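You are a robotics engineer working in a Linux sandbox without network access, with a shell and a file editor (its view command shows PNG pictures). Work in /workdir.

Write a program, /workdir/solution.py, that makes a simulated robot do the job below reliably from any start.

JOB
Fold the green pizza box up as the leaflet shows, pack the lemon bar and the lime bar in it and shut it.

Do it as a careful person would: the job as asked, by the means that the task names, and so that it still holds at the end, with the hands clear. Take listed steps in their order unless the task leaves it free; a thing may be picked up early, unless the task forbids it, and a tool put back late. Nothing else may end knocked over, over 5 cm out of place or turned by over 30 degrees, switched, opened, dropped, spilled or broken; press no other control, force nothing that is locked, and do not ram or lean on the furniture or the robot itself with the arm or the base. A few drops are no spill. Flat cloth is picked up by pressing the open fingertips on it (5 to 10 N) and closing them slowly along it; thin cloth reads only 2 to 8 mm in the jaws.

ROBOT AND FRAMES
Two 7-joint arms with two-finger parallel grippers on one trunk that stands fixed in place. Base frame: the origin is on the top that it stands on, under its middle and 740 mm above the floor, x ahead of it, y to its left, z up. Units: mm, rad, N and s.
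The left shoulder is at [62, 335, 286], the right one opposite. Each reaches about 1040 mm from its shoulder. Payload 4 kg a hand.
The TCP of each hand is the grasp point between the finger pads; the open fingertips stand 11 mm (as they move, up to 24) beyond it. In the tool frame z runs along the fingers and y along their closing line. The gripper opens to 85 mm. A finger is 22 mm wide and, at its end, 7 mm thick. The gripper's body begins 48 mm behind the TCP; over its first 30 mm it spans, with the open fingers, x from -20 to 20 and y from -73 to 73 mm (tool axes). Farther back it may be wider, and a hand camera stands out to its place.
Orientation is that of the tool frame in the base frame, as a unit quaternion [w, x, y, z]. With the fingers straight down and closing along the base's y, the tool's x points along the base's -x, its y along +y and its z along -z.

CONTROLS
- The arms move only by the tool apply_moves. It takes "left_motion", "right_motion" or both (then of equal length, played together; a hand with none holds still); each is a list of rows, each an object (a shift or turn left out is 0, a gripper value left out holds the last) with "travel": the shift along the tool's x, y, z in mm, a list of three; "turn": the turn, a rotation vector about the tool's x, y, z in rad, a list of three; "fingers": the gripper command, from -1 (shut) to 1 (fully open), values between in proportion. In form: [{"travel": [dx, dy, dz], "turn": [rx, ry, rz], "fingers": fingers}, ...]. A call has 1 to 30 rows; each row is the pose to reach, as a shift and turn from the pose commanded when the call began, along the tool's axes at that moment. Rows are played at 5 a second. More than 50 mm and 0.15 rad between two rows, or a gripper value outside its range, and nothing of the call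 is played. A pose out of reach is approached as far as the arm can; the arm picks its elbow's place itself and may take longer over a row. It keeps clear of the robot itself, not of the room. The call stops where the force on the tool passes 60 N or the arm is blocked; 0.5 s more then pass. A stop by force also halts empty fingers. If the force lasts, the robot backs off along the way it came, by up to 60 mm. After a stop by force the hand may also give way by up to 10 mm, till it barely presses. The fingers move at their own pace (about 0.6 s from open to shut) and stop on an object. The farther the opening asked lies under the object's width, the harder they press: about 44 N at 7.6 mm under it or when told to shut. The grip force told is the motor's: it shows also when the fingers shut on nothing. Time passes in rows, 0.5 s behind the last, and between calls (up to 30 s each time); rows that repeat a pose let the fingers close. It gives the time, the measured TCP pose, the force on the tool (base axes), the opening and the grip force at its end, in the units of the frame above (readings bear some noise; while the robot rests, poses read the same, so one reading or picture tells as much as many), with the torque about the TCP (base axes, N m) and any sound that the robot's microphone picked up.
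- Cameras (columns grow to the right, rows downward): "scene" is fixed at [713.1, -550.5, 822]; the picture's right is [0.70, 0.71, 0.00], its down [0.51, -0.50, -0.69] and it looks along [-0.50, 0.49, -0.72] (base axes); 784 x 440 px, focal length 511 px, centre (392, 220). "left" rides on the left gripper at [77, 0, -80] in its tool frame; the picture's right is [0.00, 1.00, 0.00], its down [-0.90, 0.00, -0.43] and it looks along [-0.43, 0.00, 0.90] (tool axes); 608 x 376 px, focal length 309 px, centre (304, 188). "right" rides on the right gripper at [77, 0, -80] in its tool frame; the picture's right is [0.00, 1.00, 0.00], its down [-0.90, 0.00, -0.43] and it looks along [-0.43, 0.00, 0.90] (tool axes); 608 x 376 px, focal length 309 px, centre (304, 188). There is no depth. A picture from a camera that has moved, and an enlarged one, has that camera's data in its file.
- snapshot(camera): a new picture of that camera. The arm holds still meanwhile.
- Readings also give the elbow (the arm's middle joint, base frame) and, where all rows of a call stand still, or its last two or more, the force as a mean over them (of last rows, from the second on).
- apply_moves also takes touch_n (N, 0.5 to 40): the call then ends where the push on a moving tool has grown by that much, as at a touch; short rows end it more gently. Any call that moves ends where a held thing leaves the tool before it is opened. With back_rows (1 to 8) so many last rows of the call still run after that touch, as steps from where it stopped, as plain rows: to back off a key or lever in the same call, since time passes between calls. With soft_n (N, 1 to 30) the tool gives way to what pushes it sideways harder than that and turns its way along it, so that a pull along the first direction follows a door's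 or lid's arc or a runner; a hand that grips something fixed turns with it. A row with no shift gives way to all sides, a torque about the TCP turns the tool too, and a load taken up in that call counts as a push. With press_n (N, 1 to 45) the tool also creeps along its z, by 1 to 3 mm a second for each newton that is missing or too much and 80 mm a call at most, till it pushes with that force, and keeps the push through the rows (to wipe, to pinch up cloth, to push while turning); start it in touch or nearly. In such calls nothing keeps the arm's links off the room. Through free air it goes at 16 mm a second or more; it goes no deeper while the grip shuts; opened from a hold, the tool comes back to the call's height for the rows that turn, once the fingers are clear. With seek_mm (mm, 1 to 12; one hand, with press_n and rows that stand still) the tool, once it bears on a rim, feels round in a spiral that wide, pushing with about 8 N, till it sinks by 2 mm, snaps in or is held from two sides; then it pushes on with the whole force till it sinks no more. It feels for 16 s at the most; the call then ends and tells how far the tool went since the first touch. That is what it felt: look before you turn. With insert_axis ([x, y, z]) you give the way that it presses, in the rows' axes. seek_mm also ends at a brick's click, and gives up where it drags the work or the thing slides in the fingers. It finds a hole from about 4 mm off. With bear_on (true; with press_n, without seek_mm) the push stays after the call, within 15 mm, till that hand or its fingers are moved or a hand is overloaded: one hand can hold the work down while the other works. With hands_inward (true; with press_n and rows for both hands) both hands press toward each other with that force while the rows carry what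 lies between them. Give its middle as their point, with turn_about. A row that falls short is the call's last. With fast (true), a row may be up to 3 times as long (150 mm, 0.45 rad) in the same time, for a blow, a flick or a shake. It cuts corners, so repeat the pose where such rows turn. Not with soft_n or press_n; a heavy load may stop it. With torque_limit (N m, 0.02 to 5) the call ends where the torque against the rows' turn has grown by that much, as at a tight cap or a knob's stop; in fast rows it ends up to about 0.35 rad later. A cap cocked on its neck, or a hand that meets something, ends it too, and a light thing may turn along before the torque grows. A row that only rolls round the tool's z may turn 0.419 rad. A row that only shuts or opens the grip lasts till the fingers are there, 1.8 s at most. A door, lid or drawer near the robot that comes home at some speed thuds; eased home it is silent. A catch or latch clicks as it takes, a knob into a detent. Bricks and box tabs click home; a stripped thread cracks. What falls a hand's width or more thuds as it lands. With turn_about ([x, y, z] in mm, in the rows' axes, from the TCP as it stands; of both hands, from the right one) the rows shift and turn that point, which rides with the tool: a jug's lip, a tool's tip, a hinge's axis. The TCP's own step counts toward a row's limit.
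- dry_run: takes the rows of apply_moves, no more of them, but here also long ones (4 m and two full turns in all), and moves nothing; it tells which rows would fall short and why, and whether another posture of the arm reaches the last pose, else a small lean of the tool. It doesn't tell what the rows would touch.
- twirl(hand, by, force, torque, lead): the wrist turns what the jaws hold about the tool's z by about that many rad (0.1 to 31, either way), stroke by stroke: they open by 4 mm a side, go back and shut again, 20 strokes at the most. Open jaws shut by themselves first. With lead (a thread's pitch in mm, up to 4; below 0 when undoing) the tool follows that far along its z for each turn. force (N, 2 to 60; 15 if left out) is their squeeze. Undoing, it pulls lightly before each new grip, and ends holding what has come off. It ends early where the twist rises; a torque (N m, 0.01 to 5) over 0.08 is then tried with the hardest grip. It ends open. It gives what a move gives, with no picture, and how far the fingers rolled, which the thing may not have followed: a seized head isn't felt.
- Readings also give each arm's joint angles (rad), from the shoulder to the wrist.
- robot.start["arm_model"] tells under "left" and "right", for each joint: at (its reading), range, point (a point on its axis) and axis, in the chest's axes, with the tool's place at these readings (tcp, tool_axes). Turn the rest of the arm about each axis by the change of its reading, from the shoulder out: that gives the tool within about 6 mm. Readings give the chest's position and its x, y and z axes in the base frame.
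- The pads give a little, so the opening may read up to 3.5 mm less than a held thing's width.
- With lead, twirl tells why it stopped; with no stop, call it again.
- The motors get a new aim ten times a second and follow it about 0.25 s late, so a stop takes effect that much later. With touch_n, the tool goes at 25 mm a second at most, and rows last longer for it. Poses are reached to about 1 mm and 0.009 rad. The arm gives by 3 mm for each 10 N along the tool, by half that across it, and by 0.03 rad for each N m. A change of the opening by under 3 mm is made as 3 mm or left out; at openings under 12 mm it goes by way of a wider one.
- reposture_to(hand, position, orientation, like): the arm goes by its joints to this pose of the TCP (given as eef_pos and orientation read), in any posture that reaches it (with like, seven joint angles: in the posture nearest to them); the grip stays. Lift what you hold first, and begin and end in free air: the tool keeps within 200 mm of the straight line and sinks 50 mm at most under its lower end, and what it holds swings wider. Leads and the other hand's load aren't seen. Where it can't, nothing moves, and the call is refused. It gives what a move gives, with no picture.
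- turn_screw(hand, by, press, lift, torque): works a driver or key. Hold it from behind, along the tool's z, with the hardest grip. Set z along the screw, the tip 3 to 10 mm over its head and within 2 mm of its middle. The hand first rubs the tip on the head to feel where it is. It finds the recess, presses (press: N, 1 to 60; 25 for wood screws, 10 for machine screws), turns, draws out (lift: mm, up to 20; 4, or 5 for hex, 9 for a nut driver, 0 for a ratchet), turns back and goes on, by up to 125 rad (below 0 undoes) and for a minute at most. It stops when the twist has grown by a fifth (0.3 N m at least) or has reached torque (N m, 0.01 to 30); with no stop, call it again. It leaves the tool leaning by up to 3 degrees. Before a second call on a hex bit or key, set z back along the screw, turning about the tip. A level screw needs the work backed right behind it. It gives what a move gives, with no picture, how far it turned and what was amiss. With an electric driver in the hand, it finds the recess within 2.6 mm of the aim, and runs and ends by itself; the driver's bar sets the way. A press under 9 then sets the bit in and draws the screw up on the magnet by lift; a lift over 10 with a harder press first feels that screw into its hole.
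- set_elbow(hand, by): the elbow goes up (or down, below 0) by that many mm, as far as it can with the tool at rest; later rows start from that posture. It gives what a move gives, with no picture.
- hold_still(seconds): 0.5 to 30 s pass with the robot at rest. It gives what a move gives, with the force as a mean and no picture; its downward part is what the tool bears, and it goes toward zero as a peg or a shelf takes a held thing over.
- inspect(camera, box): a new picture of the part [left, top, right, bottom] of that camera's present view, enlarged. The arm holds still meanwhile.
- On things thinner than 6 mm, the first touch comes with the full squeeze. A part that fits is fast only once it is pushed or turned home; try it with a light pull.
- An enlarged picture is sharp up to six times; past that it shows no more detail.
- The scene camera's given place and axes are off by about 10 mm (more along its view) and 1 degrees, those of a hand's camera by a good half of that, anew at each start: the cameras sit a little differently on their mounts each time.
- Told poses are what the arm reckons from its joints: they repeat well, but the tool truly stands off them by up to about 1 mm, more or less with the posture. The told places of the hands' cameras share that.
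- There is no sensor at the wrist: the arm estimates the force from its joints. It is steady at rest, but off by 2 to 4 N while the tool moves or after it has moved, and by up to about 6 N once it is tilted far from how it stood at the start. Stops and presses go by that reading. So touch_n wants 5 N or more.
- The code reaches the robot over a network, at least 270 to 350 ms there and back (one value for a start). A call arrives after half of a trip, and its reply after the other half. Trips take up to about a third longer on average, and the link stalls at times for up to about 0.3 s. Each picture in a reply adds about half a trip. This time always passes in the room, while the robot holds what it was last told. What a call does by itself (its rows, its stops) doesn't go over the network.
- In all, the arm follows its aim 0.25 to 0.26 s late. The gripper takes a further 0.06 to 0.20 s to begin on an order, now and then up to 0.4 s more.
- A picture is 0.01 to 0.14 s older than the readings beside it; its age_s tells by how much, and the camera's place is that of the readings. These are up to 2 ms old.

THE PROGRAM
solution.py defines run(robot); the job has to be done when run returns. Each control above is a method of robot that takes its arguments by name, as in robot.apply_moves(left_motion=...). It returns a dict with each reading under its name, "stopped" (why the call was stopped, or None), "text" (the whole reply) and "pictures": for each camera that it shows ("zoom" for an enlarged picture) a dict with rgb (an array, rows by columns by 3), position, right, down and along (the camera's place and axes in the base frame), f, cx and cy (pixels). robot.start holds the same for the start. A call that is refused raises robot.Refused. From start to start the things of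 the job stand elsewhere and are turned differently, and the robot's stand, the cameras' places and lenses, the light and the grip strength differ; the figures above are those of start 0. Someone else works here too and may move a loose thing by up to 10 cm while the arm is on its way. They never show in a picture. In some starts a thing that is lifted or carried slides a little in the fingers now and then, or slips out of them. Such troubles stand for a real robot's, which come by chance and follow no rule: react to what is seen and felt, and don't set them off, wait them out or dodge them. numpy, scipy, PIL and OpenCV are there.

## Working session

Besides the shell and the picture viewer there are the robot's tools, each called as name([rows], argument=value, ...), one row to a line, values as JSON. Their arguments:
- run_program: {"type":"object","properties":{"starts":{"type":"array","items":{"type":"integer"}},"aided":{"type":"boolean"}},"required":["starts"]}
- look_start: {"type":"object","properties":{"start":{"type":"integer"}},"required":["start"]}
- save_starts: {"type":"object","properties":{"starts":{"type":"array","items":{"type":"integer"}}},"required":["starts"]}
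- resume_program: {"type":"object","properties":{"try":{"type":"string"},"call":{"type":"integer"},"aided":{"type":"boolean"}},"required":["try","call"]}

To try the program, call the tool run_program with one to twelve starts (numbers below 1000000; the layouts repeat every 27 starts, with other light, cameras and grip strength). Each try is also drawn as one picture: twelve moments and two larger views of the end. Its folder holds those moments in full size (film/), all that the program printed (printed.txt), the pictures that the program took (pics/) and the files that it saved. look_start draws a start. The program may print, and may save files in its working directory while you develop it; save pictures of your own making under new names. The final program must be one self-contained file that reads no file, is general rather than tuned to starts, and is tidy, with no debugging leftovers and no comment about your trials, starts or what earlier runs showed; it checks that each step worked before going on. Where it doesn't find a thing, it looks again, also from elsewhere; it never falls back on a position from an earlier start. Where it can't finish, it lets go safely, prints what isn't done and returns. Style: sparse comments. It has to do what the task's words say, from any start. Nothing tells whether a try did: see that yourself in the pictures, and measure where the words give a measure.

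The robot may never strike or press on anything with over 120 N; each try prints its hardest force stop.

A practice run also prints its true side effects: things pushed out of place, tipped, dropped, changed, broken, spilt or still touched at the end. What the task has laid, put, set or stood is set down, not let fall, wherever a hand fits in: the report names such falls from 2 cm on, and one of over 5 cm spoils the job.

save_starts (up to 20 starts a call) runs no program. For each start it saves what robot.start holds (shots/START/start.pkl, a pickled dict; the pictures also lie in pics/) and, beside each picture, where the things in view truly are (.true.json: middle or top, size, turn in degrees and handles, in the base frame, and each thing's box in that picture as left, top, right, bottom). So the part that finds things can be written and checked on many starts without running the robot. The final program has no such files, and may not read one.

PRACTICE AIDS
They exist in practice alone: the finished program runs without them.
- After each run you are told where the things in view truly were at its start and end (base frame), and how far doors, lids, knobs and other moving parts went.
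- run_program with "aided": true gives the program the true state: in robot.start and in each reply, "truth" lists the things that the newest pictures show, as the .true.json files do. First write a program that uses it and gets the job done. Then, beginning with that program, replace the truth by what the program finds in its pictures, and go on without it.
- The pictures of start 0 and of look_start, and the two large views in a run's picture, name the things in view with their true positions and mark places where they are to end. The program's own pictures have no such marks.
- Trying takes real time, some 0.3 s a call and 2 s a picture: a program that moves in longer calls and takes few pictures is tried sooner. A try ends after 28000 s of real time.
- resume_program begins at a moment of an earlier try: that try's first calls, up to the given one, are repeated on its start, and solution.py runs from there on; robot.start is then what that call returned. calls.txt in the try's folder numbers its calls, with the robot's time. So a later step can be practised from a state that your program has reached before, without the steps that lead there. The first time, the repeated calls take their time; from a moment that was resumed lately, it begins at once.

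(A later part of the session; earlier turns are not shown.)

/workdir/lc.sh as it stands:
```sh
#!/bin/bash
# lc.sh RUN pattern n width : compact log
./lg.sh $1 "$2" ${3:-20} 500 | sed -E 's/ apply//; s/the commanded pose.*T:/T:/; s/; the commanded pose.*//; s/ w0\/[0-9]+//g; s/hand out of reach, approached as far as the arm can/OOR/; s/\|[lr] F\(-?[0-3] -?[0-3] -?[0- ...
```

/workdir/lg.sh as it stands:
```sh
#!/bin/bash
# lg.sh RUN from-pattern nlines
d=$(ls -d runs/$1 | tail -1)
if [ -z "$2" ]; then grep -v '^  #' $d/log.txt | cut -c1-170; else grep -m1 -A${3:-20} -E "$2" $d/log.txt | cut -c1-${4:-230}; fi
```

run_program(starts=[12,13,19,22,25,26,2,7,17,23], aided=true)

```text
start 12: the program ran to its end; ended at 731 s after 371 calls; force stops 0; side effects: lime bar was dropped, not set down; lime bar was let fall 6 cm into its place; picture: runs/077_start12/film.png
truly, at the start (base frame, mm): green pizza box middle [188.0, -116.0, 2.0], turned -167.0 degrees; lemon bar middle [226.0, 226.0, 10.0], turned -40.0 degrees; green pizza box inside top [189.0, -117.0, 3.0], turned -167.0 degrees; lime bar middle [115.0, 125.0, 10.0], turned -11.0 degrees; green pizza box left side middle [288.0, -92.0, 2.0], turned to -0.0 degrees (shut 90.0, open 0.0); green pizza box left back ear middle [312.0, -196.0, 2.0], turned to 0.0 degrees (shut 90.0, open 0.0); green pizza box left front ear middle [263.0, 12.0, 2.0], turned to -0.0 degrees (shut 90.0, open 0.0); green pizza box left lid wing middle [326.0, -301.0, 2.0], turned to 0.0 degrees (shut 90.0, open 0.0); green pizza box back wall middle [213.0, -220.0, 2.0], turned to -0.0 degrees (shut 90.0, open 0.0); green pizza box inner wall middle [151.0, 45.0, 2.0], turned to 0.0 degrees (shut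 90.0, open 0.0); green pizza box front wall middle [164.0, -11.0, 2.0], turned to -0.0 degrees (shut 90.0, open 0.0); green pizza box wall top middle [157.0, 17.0, 2.0], turned to -0.0 degrees (shut 90.0, open 0.0); green pizza box lid middle [236.0, -319.0, 2.0], turned to 0.0 degrees (shut 90.0, open 0.0)
truly, at the end (base frame, mm): green pizza box middle [256.0, 21.0, 2.0], turned 180.0 degrees; lemon bar middle [255.0, -23.0, 13.0], turned 90.0 degrees; green pizza box inside top [256.0, 19.0, 3.0], turned 180.0 degrees; lime bar middle [244.0, 130.0, 10.0], turned 90.0 degrees; green pizza box wall top middle [256.0, 100.0, 53.0], turned to 79.5 degrees (shut 90.0, open 0.0); green pizza box inner wall middle [256.0, 96.0, 29.0], turned to 99.5 degrees (shut 90.0, open 0.0); green pizza box front wall middle [256.0, 103.0, 27.0], turned to 89.6 degrees (shut 90.0, open 0.0); green pizza box left side middle [331.0, 21.0, 27.0], turned to 91.3 degrees (shut 90.0, open 0.0); green pizza box right front ear middle [208.0, 100.0, 27.0], turned to 89.6 degrees (shut 90.0, open 0.0); green pizza box right side middle [179.0, 21.0, 27.0], turned to 90.1 degrees (shut 90.0, open 0.0); green pizza box left back ear middle [303.0, -57.0, 26.0], turned to 90.7 degrees (shut 90.0, open 0.0); green pizza box right back ear middle [208.0, -58.0, 27.0], turned to 88.0 degrees (shut 90.0, open 0.0); green pizza box back wall middle [256.0, -80.0, 18.0], turned to 39.4 degrees (shut 90.0, open 0.0); green pizza box lid middle [256.0, -159.0, 82.0], turned to -0.1 degrees (shut 90.0, open 0.0); green pizza box left lid wing middle [337.0, -151.0, 98.0], turned to 59.9 degrees (shut 90.0, open 0.0); green pizza box right lid wing middle [173.0, -151.0, 98.0], turned to 59.0 degrees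 (shut 90.0, open 0.0)
truly, parts that move: green pizza box left side turns from 90 (shut) to 0 (open) degrees: -0 at the start, -0 to 157.7 on the way, 91.3 at the end; green pizza box left back ear turns from 90 (shut) to 0 (open) degrees: 0 at the start, -68 to 158.9 on the way, 90.7 at the end; green pizza box left front ear turns from 90 (shut) to 0 (open) degrees: -0 at the start, -68.1 to 158.6 on the way, 89.6 at the end; green pizza box left lid wing turns from 90 (shut) to 0 (open) degrees: 0 at the start, 0 to 104.7 on the way, 59.9 at the end; green pizza box back wall turns from 90 (shut) to 0 (open) degrees: -0 at the start, -6.2 to 89.1 on the way, 39.4 at the end; green pizza box inner wall turns from 90 (shut) to 0 (open) degrees: 0 at the start, 0 to 107.8 on the way, 99.5 at the end; green pizza box front wall turns from 90 (shut) to 0 (open) degrees: -0 at the start, -0 to 90.4 on the way, 89.6 at the end; green pizza box wall top turns from 90 (shut) to 0 (open) degrees: -0 at the start, -0 to 81.3 on the way, 79.5 at the end
Stopped: the lime bar is in the way
Not done: packing the bars, bringing the lid down, shutting the lid

start 13: the program ran to its end; ended at 950 s after 452 calls; force stops 0; side effects: none; picture: runs/077_start13/film.png
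truly, at the start (base frame, mm): green pizza box middle [237.0, -127.0, 2.0], turned -176.0 degrees; lemon bar middle [230.0, 144.0, 10.0], turned 155.0 degrees; green pizza box inside top [237.0, -129.0, 3.0], turned -176.0 degrees; lime bar middle [69.0, 211.0, 10.0], turned 21.0 degrees; green pizza box left side middle [339.0, -120.0, 2.0], turned to -0.0 degrees (shut 90.0, open 0.0); green pizza box left front ear middle [332.0, -13.0, 2.0], turned to -0.0 degrees (shut 90.0, open 0.0); green pizza box front wall middle [230.0, -20.0, 2.0], turned to -0.0 degrees (shut 90.0, open 0.0); green pizza box left back ear middle [346.0, -227.0, 2.0], turned to 0.0 degrees (shut 90.0, open 0.0); green pizza box wall top middle [228.0, 9.0, 2.0], turned to -0.0 degrees (shut 90.0, open 0.0); green pizza box inner wall middle [226.0, 37.0, 2.0], turned to 0.0 degrees (shut 90.0, open 0.0); green pizza box back wall middle [244.0, -234.0, 2.0], turned to -0.0 degrees (shut 90.0, open 0.0); green pizza box right side middle [135.0, -134.0, 2.0], turned to -0.0 degrees (shut 90.0, open 0.0); green pizza box right front ear middle [128.0, -26.0, 2.0], turned to -0.0 degrees (shut 90.0, open 0.0); green pizza box left lid wing middle [343.0, -333.0, 2.0], turned to 0.0 degrees (shut 90.0, open 0.0); green pizza box right back ear middle [142.0, -240.0, 2.0], turned to 0.0 degrees (shut 90.0, open 0.0); green pizza box lid middle [251.0, -336.0, 2.0], turned to 0.0 degrees (shut 90.0, open 0.0)
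truly, at the end (base frame, mm): green pizza box middle [288.0, 94.0, 2.0], turned -180.0 degrees; green pizza box inside top [288.0, 92.0, 3.0], turned -180.0 degrees; green pizza box lid middle [288.0, 89.0, 50.0], turned to 91.3 degrees (shut 90.0, open 0.0); green pizza box wall top middle [288.0, 172.0, 53.0], turned to 80.4 degrees (shut 90.0, open 0.0); green pizza box left lid wing middle [361.0, 92.0, 30.0], turned to 88.0 degrees (shut 90.0, open 0.0); green pizza box left side middle [364.0, 94.0, 27.0], turned to 89.9 degrees (shut 90.0, open 0.0); green pizza box lid flap middle [288.0, 161.0, 27.0], turned to 100.9 degrees (shut 90.0, open 0.0); green pizza box inner wall middle [288.0, 169.0, 28.0], turned to 98.6 degrees (shut 90.0, open 0.0); green pizza box front wall middle [288.0, 176.0, 27.0], turned to 89.5 degrees (shut 90.0, open 0.0); green pizza box back wall middle [288.0, 13.0, 27.0], turned to 90.5 degrees (shut 90.0, open 0.0); green pizza box right lid wing middle [215.0, 92.0, 30.0], turned to 88.0 degrees (shut 90.0, open 0.0); green pizza box right side middle [211.0, 94.0, 27.0], turned to 89.9 degrees (shut 90.0, open 0.0)
truly, parts that move: green pizza box left side turns from 90 (shut) to 0 (open) degrees: -0 at the start, -0 to 158.4 on the way, 89.9 at the end; green pizza box left front ear turns from 90 (shut) to 0 (open) degrees: -0 at the start, -70.3 to 156.5 on the way, 89.6 at the end; green pizza box front wall turns from 90 (shut) to 0 (open) degrees: -0 at the start, -0.1 to 90.5 on the way, 89.5 at the end; green pizza box left back ear turns from 90 (shut) to 0 (open) degrees: 0 at the start, -70.3 to 157 on the way, 90 at the end; green pizza box wall top turns from 90 (shut) to 0 (open) degrees: -0 at the start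, -0.1 to 80.9 on the way, 80.4 at the end; green pizza box inner wall turns from 90 (shut) to 0 (open) degrees: 0 at the start, 0 to 104.6 on the way, 98.6 at the end; green pizza box back wall turns from 90 (shut) to 0 (open) degrees: -0 at the start, -5 to 90.5 on the way, 90.5 at the end; green pizza box right side turns from 90 (shut) to 0 (open) degrees: -0 at the start, -0 to 155.9 on the way, 89.9 at the end
The box is folded, holds both bars and is shut.

start 19: the program ran to its end; ended at 39 s after 14 calls; force stops 0; side effects: none; picture: runs/077_start19/film.png
truly, at the start (base frame, mm): green pizza box middle [161.0, 138.0, 2.0], turned -3.0 degrees; lemon bar middle [216.0, -281.0, 10.0], turned 22.0 degrees; green pizza box inside top [161.0, 139.0, 3.0], turned -3.0 degrees; lime bar middle [42.0, -147.0, 10.0], turned 68.0 degrees; loaf tin middle [495.0, -280.0, 35.0], turned -84.0 degrees; leaflet middle [430.0, 244.0, 133.0], turned -93.0 degrees; green pizza box right front ear middle [256.0, 24.0, 2.0], turned to -0.0 degrees (shut 90.0, open 0.0); green pizza box right side middle [263.0, 131.0, 2.0], turned to -0.0 degrees (shut 90.0, open 0.0)
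truly, at the end (base frame, mm): green pizza box middle [161.0, 138.0, 2.0], turned -3.0 degrees; lemon bar middle [216.0, -281.0, 10.0], turned 22.0 degrees; green pizza box inside top [161.0, 139.0, 3.0], turned -3.0 degrees; lime bar middle [42.0, -147.0, 10.0], turned 68.0 degrees; leaflet middle [430.0, 244.0, 133.0], turned -93.0 degrees; green pizza box right lid wing middle [265.0, 344.0, 2.0], turned to 0.0 degrees (shut 90.0, open 0.0); green pizza box lid flap middle [179.0, 444.0, 2.0], turned to 0.0 degrees (shut 90.0, open 0.0); green pizza box lid middle [173.0, 346.0, 2.0], turned to 0.0 degrees (shut 90.0, open 0.0); green pizza box back wall middle [167.0, 245.0, 2.0], turned to -0.0 degrees (shut 90.0, open 0.0); green pizza box left lid wing middle [82.0, 355.0, 2.0], turned to 0.0 degrees (shut 90.0, open 0.0); loaf tin middle [495.0, -280.0, 35.0], turned -84.0 degrees; green pizza box left back ear middle [65.0, 250.0, 2.0], turned to 0.0 degrees (shut 90.0, open 0.0)
truly, parts that move: green pizza box right front ear turns from 90 (shut) to 0 (open) degrees: -0 at the start, -0 to -0 on the way, -0 at the end; green pizza box right side turns from 90 (shut) to 0 (open) degrees: -0 at the start, -0 to -0 on the way, -0 at the end; green pizza box back wall turns from 90 (shut) to 0 (open) degrees: -0 at the start, -0 to -0 on the way, -0 at the end; green pizza box right back ear turns from 90 (shut) to 0 (open) degrees: 0 at the start, 0 to 0 on the way, 0 at the end; green pizza box left side turns from 90 (shut) to 0 (open) degrees: -0 at the start, -0 to -0 on the way, -0 at the end; green pizza box left back ear turns from 90 (shut) to 0 (open) degrees: 0 at the start, 0 to 0 on the way, 0 at the end; green pizza box front wall turns from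 90 (shut) to 0 (open) degrees: -0 at the start, -0 to -0 on the way, -0 at the end; green pizza box lid turns from 90 (shut) to 0 (open) degrees: 0 at the start, 0 to 0 on the way, 0 at the end
Stopped: the hands can't get at the box for folding up a side
Not done: folding up a side, turning an ear in, lifting the front wall, rolling the front wall over, locking the front wall, folding up a wing, folding up a flap, raising the back wall, packing the bars, bringing the lid down, shutting the lid

start 22: the program ran to its end; ended at 729 s after 330 calls; force stops 0; side effects: none; picture: runs/077_start22/film.png
truly, at the start (base frame, mm): green pizza box middle [215.0, -148.0, 2.0], turned -174.0 degrees; lemon bar middle [206.0, 187.0, 10.0], turned -61.0 degrees; green pizza box inside top [215.0, -150.0, 3.0], turned -174.0 degrees; lime bar middle [199.0, 90.0, 10.0], turned 93.0 degrees; green pizza box left lid wing middle [329.0, -349.0, 2.0], turned to 0.0 degrees (shut 90.0, open 0.0); green pizza box left back ear middle [328.0, -243.0, 2.0], turned to 0.0 degrees (shut 90.0, open 0.0); green pizza box left side middle [316.0, -137.0, 2.0], turned to -0.0 degrees (shut 90.0, open 0.0); green pizza box lid middle [238.0, -356.0, 2.0], turned to 0.0 degrees (shut 90.0, open 0.0); green pizza box back wall middle [227.0, -255.0, 2.0], turned to -0.0 degrees (shut 90.0, open 0.0); green pizza box lid flap middle [248.0, -453.0, 2.0], turned to 0.0 degrees (shut 90.0, open 0.0); green pizza box left front ear middle [304.0, -30.0, 2.0], turned to -0.0 degrees (shut 90.0, open 0.0); green pizza box inner wall middle [197.0, 15.0, 2.0], turned to -0.0 degrees (shut 90.0, open 0.0); green pizza box right lid wing middle [147.0, -370.0,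 2.0], turned to 0.0 degrees (shut 90.0, open 0.0); green pizza box wall top middle [200.0, -13.0, 2.0], turned to -0.0 degrees (shut 90.0, open 0.0); green pizza box front wall middle [203.0, -42.0, 2.0], turned to -0.0 degrees (shut 90.0, open 0.0); green pizza box right back ear middle [125.0, -266.0, 2.0], turned to 0.0 degrees (shut 90.0, open 0.0)
truly, at the end (base frame, mm): green pizza box middle [285.0, -44.0, 2.0], turned 180.0 degrees; lemon bar middle [206.0, 187.0, 10.0], turned -61.0 degrees; green pizza box inside top [285.0, -46.0, 3.0], turned 180.0 degrees; lime bar middle [99.0, 141.0, 10.0], turned -150.0 degrees; green pizza box left front ear middle [334.0, 40.0, 28.0], turned to 77.1 degrees (shut 90.0, open 0.0); green pizza box left side middle [363.0, -44.0, 27.0], turned to 87.9 degrees (shut 90.0, open 0.0); green pizza box lid middle [285.0, -254.0, 2.0], turned to 0.2 degrees (shut 90.0, open 0.0); green pizza box right front ear middle [236.0, 34.0, 29.0], turned to 90.2 degrees (shut 90.0, open 0.0); green pizza box left back ear middle [334.0, -122.0, 28.0], turned to 90.6 degrees (shut 90.0, open 0.0); green pizza box inner wall middle [285.0, 98.0, 47.0], turned to 32.4 degrees (shut 90.0, open 0.0); green pizza box back wall middle [285.0, -152.0, 2.0], turned to -0.2 degrees (shut 90.0, open 0.0); green pizza box left lid wing middle [377.0, -257.0, 2.0], turned to 0.7 degrees (shut 90.0, open 0.0); green pizza box front wall middle [285.0, 61.0, 10.0], turned to 19.5 degrees (shut 90.0, open 0.0); green pizza box right side middle [207.0, -44.0, 27.0], turned to 85.2 degrees (shut 90.0, open 0.0); green pizza box wall top middle [285.0, 88.0, 21.0], turned to 19.8 degrees (shut 90.0, open 0.0); green pizza box right back ear middle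 [235.0, -125.0, 29.0], turned to 85.9 degrees (shut 90.0, open 0.0)
truly, parts that move: green pizza box left lid wing turns from 90 (shut) to 0 (open) degrees: 0 at the start, 0 to 0.7 on the way, 0.7 at the end; green pizza box left back ear turns from 90 (shut) to 0 (open) degrees: 0 at the start, -69.6 to 158.9 on the way, 90.6 at the end; green pizza box left side turns from 90 (shut) to 0 (open) degrees: -0 at the start, -0 to 158.2 on the way, 87.9 at the end; green pizza box lid turns from 90 (shut) to 0 (open) degrees: 0 at the start, -0.5 to 3 on the way, 0.2 at the end; green pizza box back wall turns from 90 (shut) to 0 (open) degrees: -0 at the start, -3.9 to 0.5 on the way, -0.2 at the end; green pizza box lid flap turns from 90 (shut) to 0 (open) degrees: 0 at the start, 0 to 0.2 on the way, 0.2 at the end; green pizza box left front ear turns from 90 (shut) to 0 (open) degrees: -0 at the start, -69.7 to 158.6 on the way, 77.1 at the end; green pizza box inner wall turns from 90 (shut) to 0 (open) degrees: -0 at the start, -0 to 100.5 on the way, 32.4 at the end
Stopped: rolling the front wall over does not work
Not done: rolling the front wall over, locking the front wall, folding up a wing, folding up a flap, raising the back wall, packing the bars, bringing the lid down, shutting the lid

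start 25: the program ran to its end; ended at 1089 s after 514 calls; force stops 0; side effects: none; picture: runs/077_start25/film.png
truly, at the start (base frame, mm): green pizza box middle [148.0, -166.0, 2.0], turned -165.0 degrees; lemon bar middle [259.0, 112.0, 10.0], turned 108.0 degrees; green pizza box inside top [149.0, -168.0, 3.0], turned -165.0 degrees; lime bar middle [202.0, 260.0, 10.0], turned 86.0 degrees; green pizza box left lid wing middle [291.0, -348.0, 2.0], turned to 0.0 degrees (shut 90.0, open 0.0); green pizza box left back ear middle [274.0, -244.0, 2.0], turned to 0.0 degrees (shut 90.0, open 0.0); green pizza box left side middle [247.0, -140.0, 2.0], turned to -0.0 degrees (shut 90.0, open 0.0); green pizza box lid middle [202.0, -369.0, 2.0], turned to 0.0 degrees (shut 90.0, open 0.0); green pizza box back wall middle [176.0, -270.0, 2.0], turned to -0.0 degrees (shut 90.0, open 0.0); green pizza box lid flap middle [227.0, -463.0, 2.0], turned to 0.0 degrees (shut 90.0, open 0.0); green pizza box left front ear middle [220.0, -36.0, 2.0], turned to -0.0 degrees (shut 90.0, open 0.0)
truly, at the end (base frame, mm): green pizza box inside top [241.0, 18.0, 3.0], turned 147.0 degrees; green pizza box lid middle [238.0, 14.0, 50.0], turned to 93.7 degrees (shut 90.0, open 0.0); green pizza box wall top middle [285.0, 85.0, 53.0], turned to 79.8 degrees (shut 90.0, open 0.0); green pizza box left lid wing middle [300.0, -24.0, 30.0], turned to 88.0 degrees (shut 90.0, open 0.0); green pizza box left side middle [306.0, -23.0, 27.0], turned to 90.5 degrees (shut 90.0, open 0.0); green pizza box back wall middle [197.0, -49.0, 27.0], turned to 88.2 degrees (shut 90.0, open 0.0); green pizza box right lid wing middle [179.0, 56.0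, 30.0], turned to 88.0 degrees (shut 90.0, open 0.0); green pizza box lid flap middle [278.0, 74.0, 27.0], turned to 101.3 degrees (shut 90.0, open 0.0); green pizza box inner wall middle [283.0, 82.0, 29.0], turned to 99.2 degrees (shut 90.0, open 0.0); green pizza box right side middle [178.0, 61.0, 27.0], turned to 90.2 degrees (shut 90.0, open 0.0); green pizza box front wall middle [287.0, 88.0, 27.0], turned to 89.5 degrees (shut 90.0, open 0.0)
truly, parts that move: green pizza box left lid wing turns from 90 (shut) to 0 (open) degrees: 0 at the start, 0 to 105.4 on the way, 88 at the end; green pizza box left back ear turns from 90 (shut) to 0 (open) degrees: 0 at the start, -69.8 to 157.4 on the way, 89.5 at the end; green pizza box left side turns from 90 (shut) to 0 (open) degrees: -0 at the start, -0 to 158.3 on the way, 90.5 at the end; green pizza box lid turns from 90 (shut) to 0 (open) degrees: 0 at the start, -0.9 to 93.7 on the way, 93.7 at the end; green pizza box back wall turns from 90 (shut) to 0 (open) degrees: -0 at the start, -4.3 to 88.2 on the way, 88.2 at the end; green pizza box lid flap turns from 90 (shut) to 0 (open) degrees: 0 at the start, 0 to 172 on the way, 101.3 at the end; green pizza box left front ear turns from 90 (shut) to 0 (open) degrees: -0 at the start, -69.9 to 156.8 on the way, 89.6 at the end; green pizza box inner wall turns from 90 (shut) to 0 (open) degrees: 0 at the start, 0 to 103.1 on the way, 99.2 at the end
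The box is folded, holds both bars and is shut.

start 26: the program ran to its end; ended at 760 s after 356 calls; force stops 0; side effects: none; picture: runs/077_start26/film.png
truly, at the start (base frame, mm): green pizza box middle [203.0, -123.0, 2.0], turned 179.0 degrees; lemon bar middle [242.0, 140.0, 10.0], turned -119.0 degrees; green pizza box inside top [203.0, -125.0, 3.0], turned 179.0 degrees; lime bar middle [19.0, 144.0, 10.0], turned 160.0 degrees; green pizza box left back ear middle [303.0, -231.0, 2.0], turned to 0.0 degrees (shut 90.0, open 0.0); green pizza box left lid wing middle [291.0, -337.0, 2.0], turned to 0.0 degrees (shut 90.0, open 0.0); green pizza box left front ear middle [307.0, -17.0, 2.0], turned to -0.0 degrees (shut 90.0, open 0.0); green pizza box left side middle [305.0, -125.0, 2.0], turned to -0.0 degrees (shut 90.0, open 0.0); green pizza box lid middle [200.0, -332.0, 2.0], turned to 0.0 degrees (shut 90.0, open 0.0); green pizza box back wall middle [201.0, -230.0, 2.0], turned to -0.0 degrees (shut 90.0, open 0.0); green pizza box inner wall middle [206.0, 42.0, 2.0], turned to 0.0 degrees (shut 90.0, open 0.0); green pizza box lid flap middle [198.0, -429.0, 2.0], turned to 0.0 degrees (shut 90.0, open 0.0); green pizza box wall top middle [205.0, 13.0, 2.0], turned to -0.0 degrees (shut 90.0, open 0.0); green pizza box front wall middle [205.0, -16.0, 2.0], turned to -0.0 degrees (shut 90.0, open 0.0); green pizza box right lid wing middle [108.0, -334.0, 2.0], turned to 0.0 degrees (shut 90.0, open 0.0); green pizza box right back ear middle [99.0, -228.0, 2.0], turned to 0.0 degrees (shut 90.0, open 0.0)
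truly, at the end (base frame, mm): green pizza box middle [259.0, 35.0, 2.0], turned -179.0 degrees; green pizza box inside top [259.0, 33.0, 3.0], turned -179.0 degrees; green pizza box lid middle [259.0, 30.0, 50.0], turned to 91.5 degrees (shut 90.0, open 0.0); green pizza box wall top middle [258.0, 113.0, 53.0], turned to 79.8 degrees (shut 90.0, open 0.0); green pizza box right lid wing middle [186.0, 32.0, 30.0], turned to 88.0 degrees (shut 90.0, open 0.0); green pizza box back wall middle [260.0, -47.0, 27.0], turned to 90.5 degrees (shut 90.0, open 0.0); green pizza box right side middle [183.0, 34.0, 27.0], turned to 90.5 degrees (shut 90.0, open 0.0); green pizza box right back ear middle [212.0, -44.0, 27.0], turned to 90.0 degrees (shut 90.0, open 0.0); green pizza box left lid wing middle [332.0, 34.0, 30.0], turned to 88.0 degrees (shut 90.0, open 0.0); green pizza box lid flap middle [258.0, 102.0, 27.0], turned to 100.3 degrees (shut 90.0, open 0.0); green pizza box left side middle [335.0, 36.0, 27.0], turned to 89.8 degrees (shut 90.0, open 0.0); green pizza box inner wall middle [258.0, 109.0, 29.0], turned to 99.3 degrees (shut 90.0, open 0.0); green pizza box front wall middle [258.0, 117.0, 27.0], turned to 89.5 degrees (shut 90.0, open 0.0); green pizza box right front ear middle [211.0, 112.0, 27.0], turned to 89.6 degrees (shut 90.0, open 0.0)
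truly, parts that move: green pizza box left back ear turns from 90 (shut) to 0 (open) degrees: 0 at the start, -72.4 to 155.4 on the way, 90 at the end; green pizza box left lid wing turns from 90 (shut) to 0 (open) degrees: 0 at the start, 0 to 105.1 on the way, 88 at the end; green pizza box left front ear turns from 90 (shut) to 0 (open) degrees: -0 at the start, -72.4 to 155.2 on the way, 89.6 at the end; green pizza box left side turns from 90 (shut) to 0 (open) degrees: -0 at the start, -0 to 159 on the way, 89.8 at the end; green pizza box lid turns from 90 (shut) to 0 (open) degrees: 0 at the start, -0.8 to 91.5 on the way, 91.5 at the end; green pizza box back wall turns from 90 (shut) to 0 (open) degrees: -0 at the start, -4.6 to 90.5 on the way, 90.5 at the end; green pizza box inner wall turns from 90 (shut) to 0 (open) degrees: 0 at the start, 0 to 101.8 on the way, 99.3 at the end; green pizza box lid flap turns from 90 (shut) to 0 (open) degrees: 0 at the start, 0 to 171.9 on the way, 100.3 at the end
The box is folded, holds both bars and is shut.

start 2: the program ran to its end; ended at 896 s after 407 calls; force stops 0; side effects: none; picture: runs/077_start2/film.png
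truly, at the start (base frame, mm): green pizza box middle [166.0, 53.0, 2.0], turned -17.0 degrees; lemon bar middle [26.0, -195.0, 10.0], turned 34.0 degrees; green pizza box inside top [166.0, 55.0, 3.0], turned -17.0 degrees; lime bar middle [173.0, -292.0, 10.0], turned -170.0 degrees; leaflet middle [440.0, 133.0, 133.0], turned -93.0 degrees; loaf tin middle [495.0, -280.0, 35.0], turned -84.0 degrees; green pizza box right side middle [264.0, 24.0, 2.0], turned to -0.0 degrees (shut 90.0, open 0.0); green pizza box right back ear middle [294.0, 126.0, 2.0], turned to 0.0 degrees (shut 90.0, open 0.0); green pizza box right front ear middle [233.0, -79.0, 2.0], turned to -0.0 degrees (shut 90.0, open 0.0)
truly, at the end (base frame, mm): green pizza box inside top [190.0, -32.0, 3.0], turned 15.0 degrees; green pizza box lid middle [189.0, -29.0, 51.0], turned to 90.8 degrees (shut 90.0, open 0.0); green pizza box right lid wing middle [260.0, -13.0, 31.0], turned to 88.0 degrees (shut 90.0, open 0.0); green pizza box wall top middle [211.0, -109.0, 53.0], turned to 78.9 degrees (shut 90.0, open 0.0); green pizza box right side middle [264.0, -13.0, 27.0], turned to 89.9 degrees (shut 90.0, open 0.0); green pizza box lid flap middle [208.0, -98.0, 29.0], turned to 100.9 degrees (shut 90.0, open 0.0); green pizza box inner wall middle [210.0, -105.0, 29.0], turned to 100.1 degrees (shut 90.0, open 0.0); green pizza box back wall middle [169.0, 45.0, 27.0], turned to 90.5 degrees (shut 90.0, open 0.0); green pizza box front wall middle [211.0, -112.0, 27.0], turned to 89.6 degrees (shut 90.0, open 0.0); green pizza box left lid wing middle [120.0, -50.0, 31.0], turned to 87.9 degrees (shut 90.0, open 0.0); green pizza box left side middle [116.0, -53.0, 27.0],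 turned to 89.4 degrees (shut 90.0, open 0.0); leaflet middle [440.0, 133.0, 133.0], turned -93.0 degrees; loaf tin middle [495.0, -280.0, 35.0], turned -84.0 degrees
truly, parts that move: green pizza box right side turns from 90 (shut) to 0 (open) degrees: -0 at the start, -0 to 158.1 on the way, 89.9 at the end; green pizza box right back ear turns from 90 (shut) to 0 (open) degrees: 0 at the start, -69.4 to 161.1 on the way, 90 at the end; green pizza box right front ear turns from 90 (shut) to 0 (open) degrees: -0 at the start, -66.5 to 156.8 on the way, 89.6 at the end; green pizza box back wall turns from 90 (shut) to 0 (open) degrees: -0 at the start, -5.1 to 90.5 on the way, 90.5 at the end; green pizza box left back ear turns from 90 (shut) to 0 (open) degrees: 0 at the start, -65.6 to 150.1 on the way, 90.8 at the end; green pizza box lid turns from 90 (shut) to 0 (open) degrees: 0 at the start, -0.7 to 90.8 on the way, 90.8 at the end; green pizza box left lid wing turns from 90 (shut) to 0 (open) degrees: 0 at the start, 0 to 104.8 on the way, 87.9 at the end; green pizza box left side turns from 90 (shut) to 0 (open) degrees: -0 at the start, -0 to 157 on the way, 89.4 at the end
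The box is folded, holds both bars and is shut.

start 7: the program ran to its end; ended at 1055 s after 500 calls; force stops 0; side effects: none; picture: runs/077_start7/film.png
truly, at the start (base frame, mm): green pizza box middle [101.0, -161.0, 2.0], turned -172.0 degrees; lemon bar middle [104.0, 98.0, 10.0], turned 91.0 degrees; green pizza box inside top [101.0, -163.0, 3.0], turned -172.0 degrees; lime bar middle [70.0, 198.0, 10.0], turned 117.0 degrees; green pizza box left front ear middle [188.0, -41.0, 2.0], turned to -0.0 degrees (shut 90.0, open 0.0); green pizza box left side middle [202.0, -148.0, 2.0], turned to -0.0 degrees (shut 90.0, open 0.0); green pizza box left back ear middle [216.0, -253.0, 2.0], turned to 0.0 degrees (shut 90.0, open 0.0); green pizza box front wall middle [87.0, -55.0, 2.0], turned to -0.0 degrees (shut 90.0, open 0.0); green pizza box wall top middle [83.0, -26.0, 2.0], turned to -0.0 degrees (shut 90.0, open 0.0); green pizza box inner wall middle [79.0, 2.0, 2.0], turned to 0.0 degrees (shut 90.0, open 0.0); green pizza box left lid wing middle [220.0, -360.0, 2.0], turned to 0.0 degrees (shut 90.0, open 0.0); green pizza box back wall middle [115.0, -268.0, 2.0], turned to -0.0 degrees (shut 90.0, open 0.0); green pizza box lid flap middle [141.0, -465.0, 2.0], turned to 0.0 degrees (shut 90.0, open 0.0)
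truly, at the end (base frame, mm): green pizza box middle [166.0, -20.0, 2.0], turned -120.0 degrees; lemon bar middle [-108.0, 100.0, 10.0], turned -149.0 degrees; green pizza box inside top [168.0, -21.0, 3.0], turned -120.0 degrees; lime bar middle [204.0, -43.0, 13.0], turned 149.0 degrees; green pizza box wall top middle [98.0, 18.0, 53.0], turned to 80.7 degrees (shut 90.0, open 0.0); green pizza box inner wall middle [101.0, 17.0, 28.0], turned to 98.4 degrees (shut 90.0, open 0.0); green pizza box front wall middle [95.0, 20.0, 27.0], turned to 89.5 degrees (shut 90.0, open 0.0); green pizza box left side middle [204.0, 46.0, 27.0], turned to 89.7 degrees (shut 90.0, open 0.0); green pizza box right side middle [128.0, -87.0, 27.0], turned to 89.4 degrees (shut 90.0, open 0.0); green pizza box left back ear middle [258.0, -17.0, 27.0], turned to 89.7 degrees (shut 90.0, open 0.0); green pizza box right back ear middle [211.0, -102.0, 27.0], turned to 87.6 degrees (shut 90.0, open 0.0); green pizza box lid flap middle [369.0, -136.0, 133.0], turned to 101.2 degrees (shut 90.0, open 0.0); green pizza box back wall middle [255.0, -71.0, 17.0], turned to 35.7 degrees (shut 90.0, open 0.0); green pizza box left lid wing middle [362.0, -38.0, 91.0], turned to 60.1 degrees (shut 90.0, open 0.0); green pizza box lid middle [328.0, -113.0, 75.0], turned to -0.9 degrees (shut 90.0, open 0.0); green pizza box right lid wing middle [281.0, -180.0, 91.0], turned to 59.0 degrees (shut 90.0, open 0.0)
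truly, parts that move: green pizza box left front ear turns from 90 (shut) to 0 (open) degrees: -0 at the start, -66.7 to 154.4 on the way, 89.6 at the end; green pizza box left side turns from 90 (shut) to 0 (open) degrees: -0 at the start, -0 to 157.3 on the way, 89.7 at the end; green pizza box left back ear turns from 90 (shut) to 0 (open) degrees: 0 at the start, -66.6 to 157.7 on the way, 89.7 at the end; green pizza box front wall turns from 90 (shut) to 0 (open) degrees: -0 at the start, -0 to 90.5 on the way, 89.5 at the end; green pizza box wall top turns from 90 (shut) to 0 (open) degrees: -0 at the start, -0 to 83.2 on the way, 80.7 at the end; green pizza box inner wall turns from 90 (shut) to 0 (open) degrees: 0 at the start, 0 to 99.4 on the way, 98.4 at the end; green pizza box left lid wing turns from 90 (shut) to 0 (open) degrees: 0 at the start, 0 to 105.2 on the way, 60.1 at the end; green pizza box back wall turns from 90 (shut) to 0 (open) degrees: -0 at the start, -0.2 to 39.8 on the way, 35.7 at the end
Stopped: packing the bars does not work
Not done: packing the bars, bringing the lid down, shutting the lid

start 17: the program ran to its end; ended at 1064 s after 478 calls; force stops 0; side effects: none; picture: runs/077_start17/film.png
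truly, at the start (base frame, mm): green pizza box middle [187.0, 111.0, 2.0], turned -3.0 degrees; lemon bar middle [45.0, -147.0, 10.0], turned 51.0 degrees; green pizza box inside top [188.0, 112.0, 3.0], turned -3.0 degrees; lime bar middle [212.0, -126.0, 10.0], turned 83.0 degrees; leaflet middle [428.0, 165.0, 133.0], turned -89.0 degrees; loaf tin middle [445.0, -230.0, 35.0], turned -84.0 degrees; green pizza box right back ear middle [295.0, 212.0, 2.0], turned to 0.0 degrees (shut 90.0, open 0.0); green pizza box right side middle [290.0, 106.0, 2.0], turned to -0.0 degrees (shut 90.0, open 0.0); green pizza box right lid wing middle [289.0, 318.0, 2.0], turned to 0.0 degrees (shut 90.0, open 0.0); green pizza box right front ear middle [284.0, -2.0, 2.0], turned to -0.0 degrees (shut 90.0, open 0.0); green pizza box back wall middle [193.0, 218.0, 2.0], turned to -0.0 degrees (shut 90.0, open 0.0); green pizza box lid middle [198.0, 320.0, 2.0], turned to 0.0 degrees (shut 90.0, open 0.0); green pizza box front wall middle [182.0, 3.0, 2.0], turned to -0.0 degrees (shut 90.0, open 0.0); green pizza box wall top middle [181.0, -25.0, 2.0], turned to -0.0 degrees (shut 90.0, open 0.0); green pizza box inner wall middle [179.0, -54.0, 2.0], turned to 0.0 degrees (shut 90.0, open 0.0); green pizza box lid flap middle [202.0, 417.0, 2.0], turned to 0.0 degrees (shut 90.0, open 0.0)
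truly, at the end (base frame, mm): green pizza box middle [211.0, 267.0, 2.0], turned -3.0 degrees; lemon bar middle [44.0, -147.0, 10.0], turned 50.0 degrees; green pizza box inside top [211.0, 269.0, 3.0], turned -3.0 degrees; green pizza box right back ear middle [264.0, 343.0, 27.0], turned to 88.1 degrees (shut 90.0, open 0.0); green pizza box right lid wing middle [306.0, 474.0, 18.0], turned to 58.0 degrees (shut 90.0, open 0.0); green pizza box left lid wing middle [132.0, 485.0, 2.0], turned to 0.6 degrees (shut 90.0, open 0.0); green pizza box lid middle [223.0, 476.0, 2.0], turned to 0.0 degrees (shut 90.0, open 0.0); green pizza box back wall middle [217.0, 374.0, 2.0], turned to -0.0 degrees (shut 90.0, open 0.0); green pizza box left back ear middle [168.0, 347.0, 27.0], turned to 91.2 degrees (shut 90.0, open 0.0); green pizza box right side middle [288.0, 263.0, 27.0], turned to 89.9 degrees (shut 90.0, open 0.0); green pizza box lid flap middle [229.0, 573.0, 2.0], turned to 0.1 degrees (shut 90.0, open 0.0); green pizza box left side middle [135.0, 271.0, 27.0], turned to 89.9 degrees (shut 90.0, open 0.0); green pizza box wall top middle [207.0, 189.0, 53.0], turned to 80.3 degrees (shut 90.0, open 0.0); green pizza box inner wall middle [207.0, 192.0, 28.0], turned to 98.8 degrees (shut 90.0, open 0.0); green pizza box front wall middle [206.0, 185.0, 27.0], turned to 89.5 degrees (shut 90.0, open 0.0); pot of basil middle [445.0, 650.0, 125.0], turned -70.0 degrees
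truly, parts that move: green pizza box right back ear turns from 90 (shut) to 0 (open) degrees: 0 at the start, -64.1 to 154.1 on the way, 88.1 at the end; green pizza box right side turns from 90 (shut) to 0 (open) degrees: -0 at the start, -0 to 156.5 on the way, 89.9 at the end; green pizza box right lid wing turns from 90 (shut) to 0 (open) degrees: 0 at the start, 0 to 101.7 on the way, 58 at the end; green pizza box right front ear turns from 90 (shut) to 0 (open) degrees: -0 at the start, -64.2 to 155.1 on the way, 89.6 at the end; green pizza box back wall turns from 90 (shut) to 0 (open) degrees: -0 at the start, -5.5 to 0.5 on the way, -0 at the end; green pizza box lid turns from 90 (shut) to 0 (open) degrees: 0 at the start, -0.6 to 4.2 on the way, 0 at the end; green pizza box front wall turns from 90 (shut) to 0 (open) degrees: -0 at the start, -0.2 to 90.5 on the way, 89.5 at the end; green pizza box wall top turns from 90 (shut) to 0 (open) degrees: -0 at the start, -1.2 to 80.4 on the way, 80.3 at the end
Stopped: folding up a wing does not work
Not done: folding up a wing, folding up a flap, raising the back wall, packing the bars, bringing the lid down, shutting the lid

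start 23: the program ran to its end; ended at 897 s after 410 calls; force stops 0; side effects: none; picture: runs/077_start23/film.png
truly, at the start (base frame, mm): green pizza box middle [179.0, 78.0, 2.0], turned 36.0 degrees; lemon bar middle [-1.0, -163.0, 10.0], turned 154.0 degrees; green pizza box inside top [178.0, 79.0, 3.0], turned 36.0 degrees; lime bar middle [140.0, -189.0, 10.0], turned 177.0 degrees; leaflet middle [477.0, 81.0, 133.0], turned -91.0 degrees; green pizza box right front ear middle [324.0, 50.0, 2.0], turned to -0.0 degrees (shut 90.0, open 0.0); green pizza box inner wall middle [275.0, -56.0, 2.0], turned to 0.0 degrees (shut 90.0, open 0.0); green pizza box wall top middle [258.0, -33.0, 2.0], turned to -0.0 degrees (shut 90.0, open 0.0); green pizza box front wall middle [241.0, -10.0, 2.0], turned to -0.0 degrees (shut 90.0, open 0.0); green pizza box right side middle [262.0, 137.0, 2.0], turned to -0.0 degrees (shut 90.0, open 0.0); loaf tin middle [495.0, -280.0, 35.0], turned -84.0 degrees; green pizza box left front ear middle [158.0, -69.0, 2.0], turned to -0.0 degrees (shut 90.0, open 0.0); green pizza box left side middle [96.0, 18.0, 2.0], turned to -0.0 degrees (shut 90.0, open 0.0); green pizza box right back ear middle [200.0, 224.0, 2.0], turned to 0.0 degrees (shut 90.0, open 0.0); green pizza box back wall middle [116.0, 165.0, 2.0], turned to -0.0 degrees (shut 90.0, open 0.0)
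truly, at the end (base frame, mm): green pizza box middle [182.0, -125.0, 2.0], turned 1.0 degrees; green pizza box back wall middle [180.0, -43.0, 27.0], turned to 90.5 degrees (shut 90.0, open 0.0); green pizza box lid middle [182.0, -120.0, 51.0], turned to 90.9 degrees (shut 90.0, open 0.0); green pizza box left lid wing middle [109.0, -125.0, 31.0], turned to 87.9 degrees (shut 90.0, open 0.0); green pizza box right lid wing middle [254.0, -121.0, 31.0], turned to 87.9 degrees (shut 90.0, open 0.0); green pizza box left side middle [105.0, -126.0, 27.0], turned to 89.4 degrees (shut 90.0, open 0.0); green pizza box right side middle [258.0, -123.0, 27.0], turned to 89.4 degrees (shut 90.0, open 0.0); green pizza box wall top middle [183.0, -203.0, 53.0], turned to 79.3 degrees (shut 90.0, open 0.0); green pizza box inner wall middle [183.0, -199.0, 29.0], turned to 99.7 degrees (shut 90.0, open 0.0); green pizza box front wall middle [184.0, -206.0, 27.0], turned to 89.5 degrees (shut 90.0, open 0.0); green pizza box right front ear middle [231.0, -202.0, 27.0], turned to 89.6 degrees (shut 90.0, open 0.0); leaflet middle [477.0, 81.0, 133.0], turned -91.0 degrees; loaf tin middle [495.0, -280.0, 35.0], turned -84.0 degrees
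truly, parts that move: green pizza box right front ear turns from 90 (shut) to 0 (open) degrees: -0 at the start, -72 to 155.8 on the way, 89.6 at the end; green pizza box inner wall turns from 90 (shut) to 0 (open) degrees: 0 at the start, -0.9 to 101.8 on the way, 99.7 at the end; green pizza box wall top turns from 90 (shut) to 0 (open) degrees: -0 at the start, -1.3 to 80.2 on the way, 79.3 at the end; green pizza box front wall turns from 90 (shut) to 0 (open) degrees: -0 at the start, -0 to 90 on the way, 89.5 at the end; green pizza box right side turns from 90 (shut) to 0 (open) degrees: -0 at the start, -0 to 158.9 on the way, 89.4 at the end; green pizza box left front ear turns from 90 (shut) to 0 (open) degrees: -0 at the start, -68.2 to 157.4 on the way, 89.6 at the end; green pizza box left side turns from 90 (shut) to 0 (open) degrees: -0 at the start, -0 to 157.7 on the way, 89.4 at the end; green pizza box right back ear turns from 90 (shut) to 0 (open) degrees: 0 at the start, -72 to 158.6 on the way, 90 at the end
The box is folded, holds both bars and is shut.
```

```bash
cd /workdir && ./lg.sh 077_start12 | grep -v '^  ' | tail -22 | cut -c1-150; ./lc.sh 077_start12 'CARRY lime.*->\(25[0-9] [3-5]' 45 200 | head -c 6000
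```

```text
TROUBLE the lime bar is in the way @make_room<drag<h<advance<work
DRAG left (0 -78 43) h180 l(0 0) (254 22 180)->(225 -22 168) n7
TROUBLE the lime bar is in the way @make_room<drag<h<advance<work
DRAG left (0 -78 43) h180 l(0 0) (254 22 180)->(225 -22 168) n7
TROUBLE the lime bar is in the way @make_room<drag<h<advance<work
DRAG left (0 -78 43) h180 l(0 0) (254 22 180)->(225 -22 168) n7
TROUBLE the lime bar is in the way @make_room<drag<h<advance<work
DRAG left (0 -78 43) h180 l(0 0) (254 22 180)->(225 -22 168) n7
TROUBLE the lime bar is in the way @make_room<drag<h<advance<work
DRAG left (0 -78 43) h180 l(0 0) (254 22 180)->(225 -22 168) n7
TROUBLE the lime bar is in the way @make_room<drag<h<advance<work
DRAG left (0 -78 43) h180 l(0 0) (254 22 180)->(225 -22 168) n7
TROUBLE the lime bar is in the way @make_room<drag<h<advance<work
DRAG left (0 -78 43) h180 l(0 0) (254 22 180)->(225 -22 168) n7
TROUBLE the lime bar is in the way @make_room<drag<h<advance<work
DRAG left (0 -78 43) h180 l(0 0) (254 22 180)->(225 -22 168) n7
TROUBLE the lime bar is in the way @make_room<drag<h<advance<work
DRAG left (0 -78 43) h180 l(0 0) (254 22 180)->(225 -22 168) n7
TROUBLE the lime bar is in the way @make_room<drag<h<advance<work
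DRAG left (0 -78 43) h180 l(0 0) (254 22 180)->(225 -22 168) n7
TROUBLE the lime bar is in the way @make_room<drag<h<advance<work
END real 1098s
CARRY lime right 0/0 (223 223 49)->(254 40 180)
  #324 676s |l*18 p(400 185 330) F(0 0 0) |r*18 p(224 224 144) w67/0 F(0 0 -1) 
  ~ (254 22 180) sh0.73 d1.7 
CARRY lime right 1/0 (130 223 82)->(255 41 180)
  #327 679s |l*6 p(400 185 330) F(0 0 0) |r*6 p(129 219 144) w67/0 F(0 1 -1) 
  ~ (255 21 180) sh0.73 d1.8 
  #330 682s |r*3 p(127 219 64) w67/0 F(-1 1 0) 
  #332 685s |r*6 p(126 219 28) w67/0 F(-1 1 0) 
  #333 686s |r*3 p(126 219 28) w52/0 F(0 1 0) 
  #334 688s |r*3 p(126 219 28) w47/0 F(0 0 -1) stopped in row 3 (right hand): the held thing left the tool
  #335 689s |r*1 p(126 219 28) w47/1 F(0 0 -2) 
  #336 691s |r*2 p(126 219 46) w47/1 F(0 0 -3) 
  #337 695s |r*17 p(258 40 95) w46/0 F(0 2 -1)  T: box(256 21 180) lemon(255 -23 0)(0, 13.0) lime(244 130 0)(0, 10.0)
  #338 697s |r*3 p(259 40 95) w54/0 F(0 2 0) 
  #339 698s |r*2 p(259 40 145) w54/0 F(0 0 -1) 
  ~ (254 22 180) sh0.69 d1.6 
TROUBLE packing the bars is not possible here @rule_out<pack<advance<work
  ~ (254 22 180) sh0.69 d1.6 
DRAG left (0 -78 43) h180 l(0 0) (254 22 180)->(225 -22 168) n7
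TROUBLE the lime bar is in the way @make_room<drag<h<advance<work
  ~ (254 22 180) sh0.69 d1.6 
DRAG left (0 -78 43) h180 l(0 0) (254 22 180)->(225 -22 168) n7
TROUBLE the lime bar is in the way @make_room<drag<h<advance<work
  ~ (254 22 180) sh0.69 d1.6 
DRAG left (0 -78 43) h180 l(0 0) (254 22 180)->(225 -22 168) n7
TROUBLE the lime bar is in the way @make_room<drag<h<advance<work
  ~ (254 22 180) sh0.68 d1.6 
DRAG left (0 -78 43) h180 l(0 0) (254 22 180)->(225 -22 168) n7
TROUBLE the lime bar is in the way @make_room<drag<h<advance<work
  ~ (254 22 180) sh0.69 d1.6 
DRAG left (0 -78 43) h180 l(0 0) (254 22 180)->(225 -22 168) n7
TROUBLE the lime bar is in the way @make_room<drag<h<advance<work
  ~ (254 22 180) sh0.69 d1.6 
DRAG left (0 -78 43) h180 l(0 0) (254 22 180)->(225 -22 168) n7
TROUBLE the lime bar is in the way @make_room<drag<h<advance<work
  ~ (254 22 180) sh0.69 d1.6 
```

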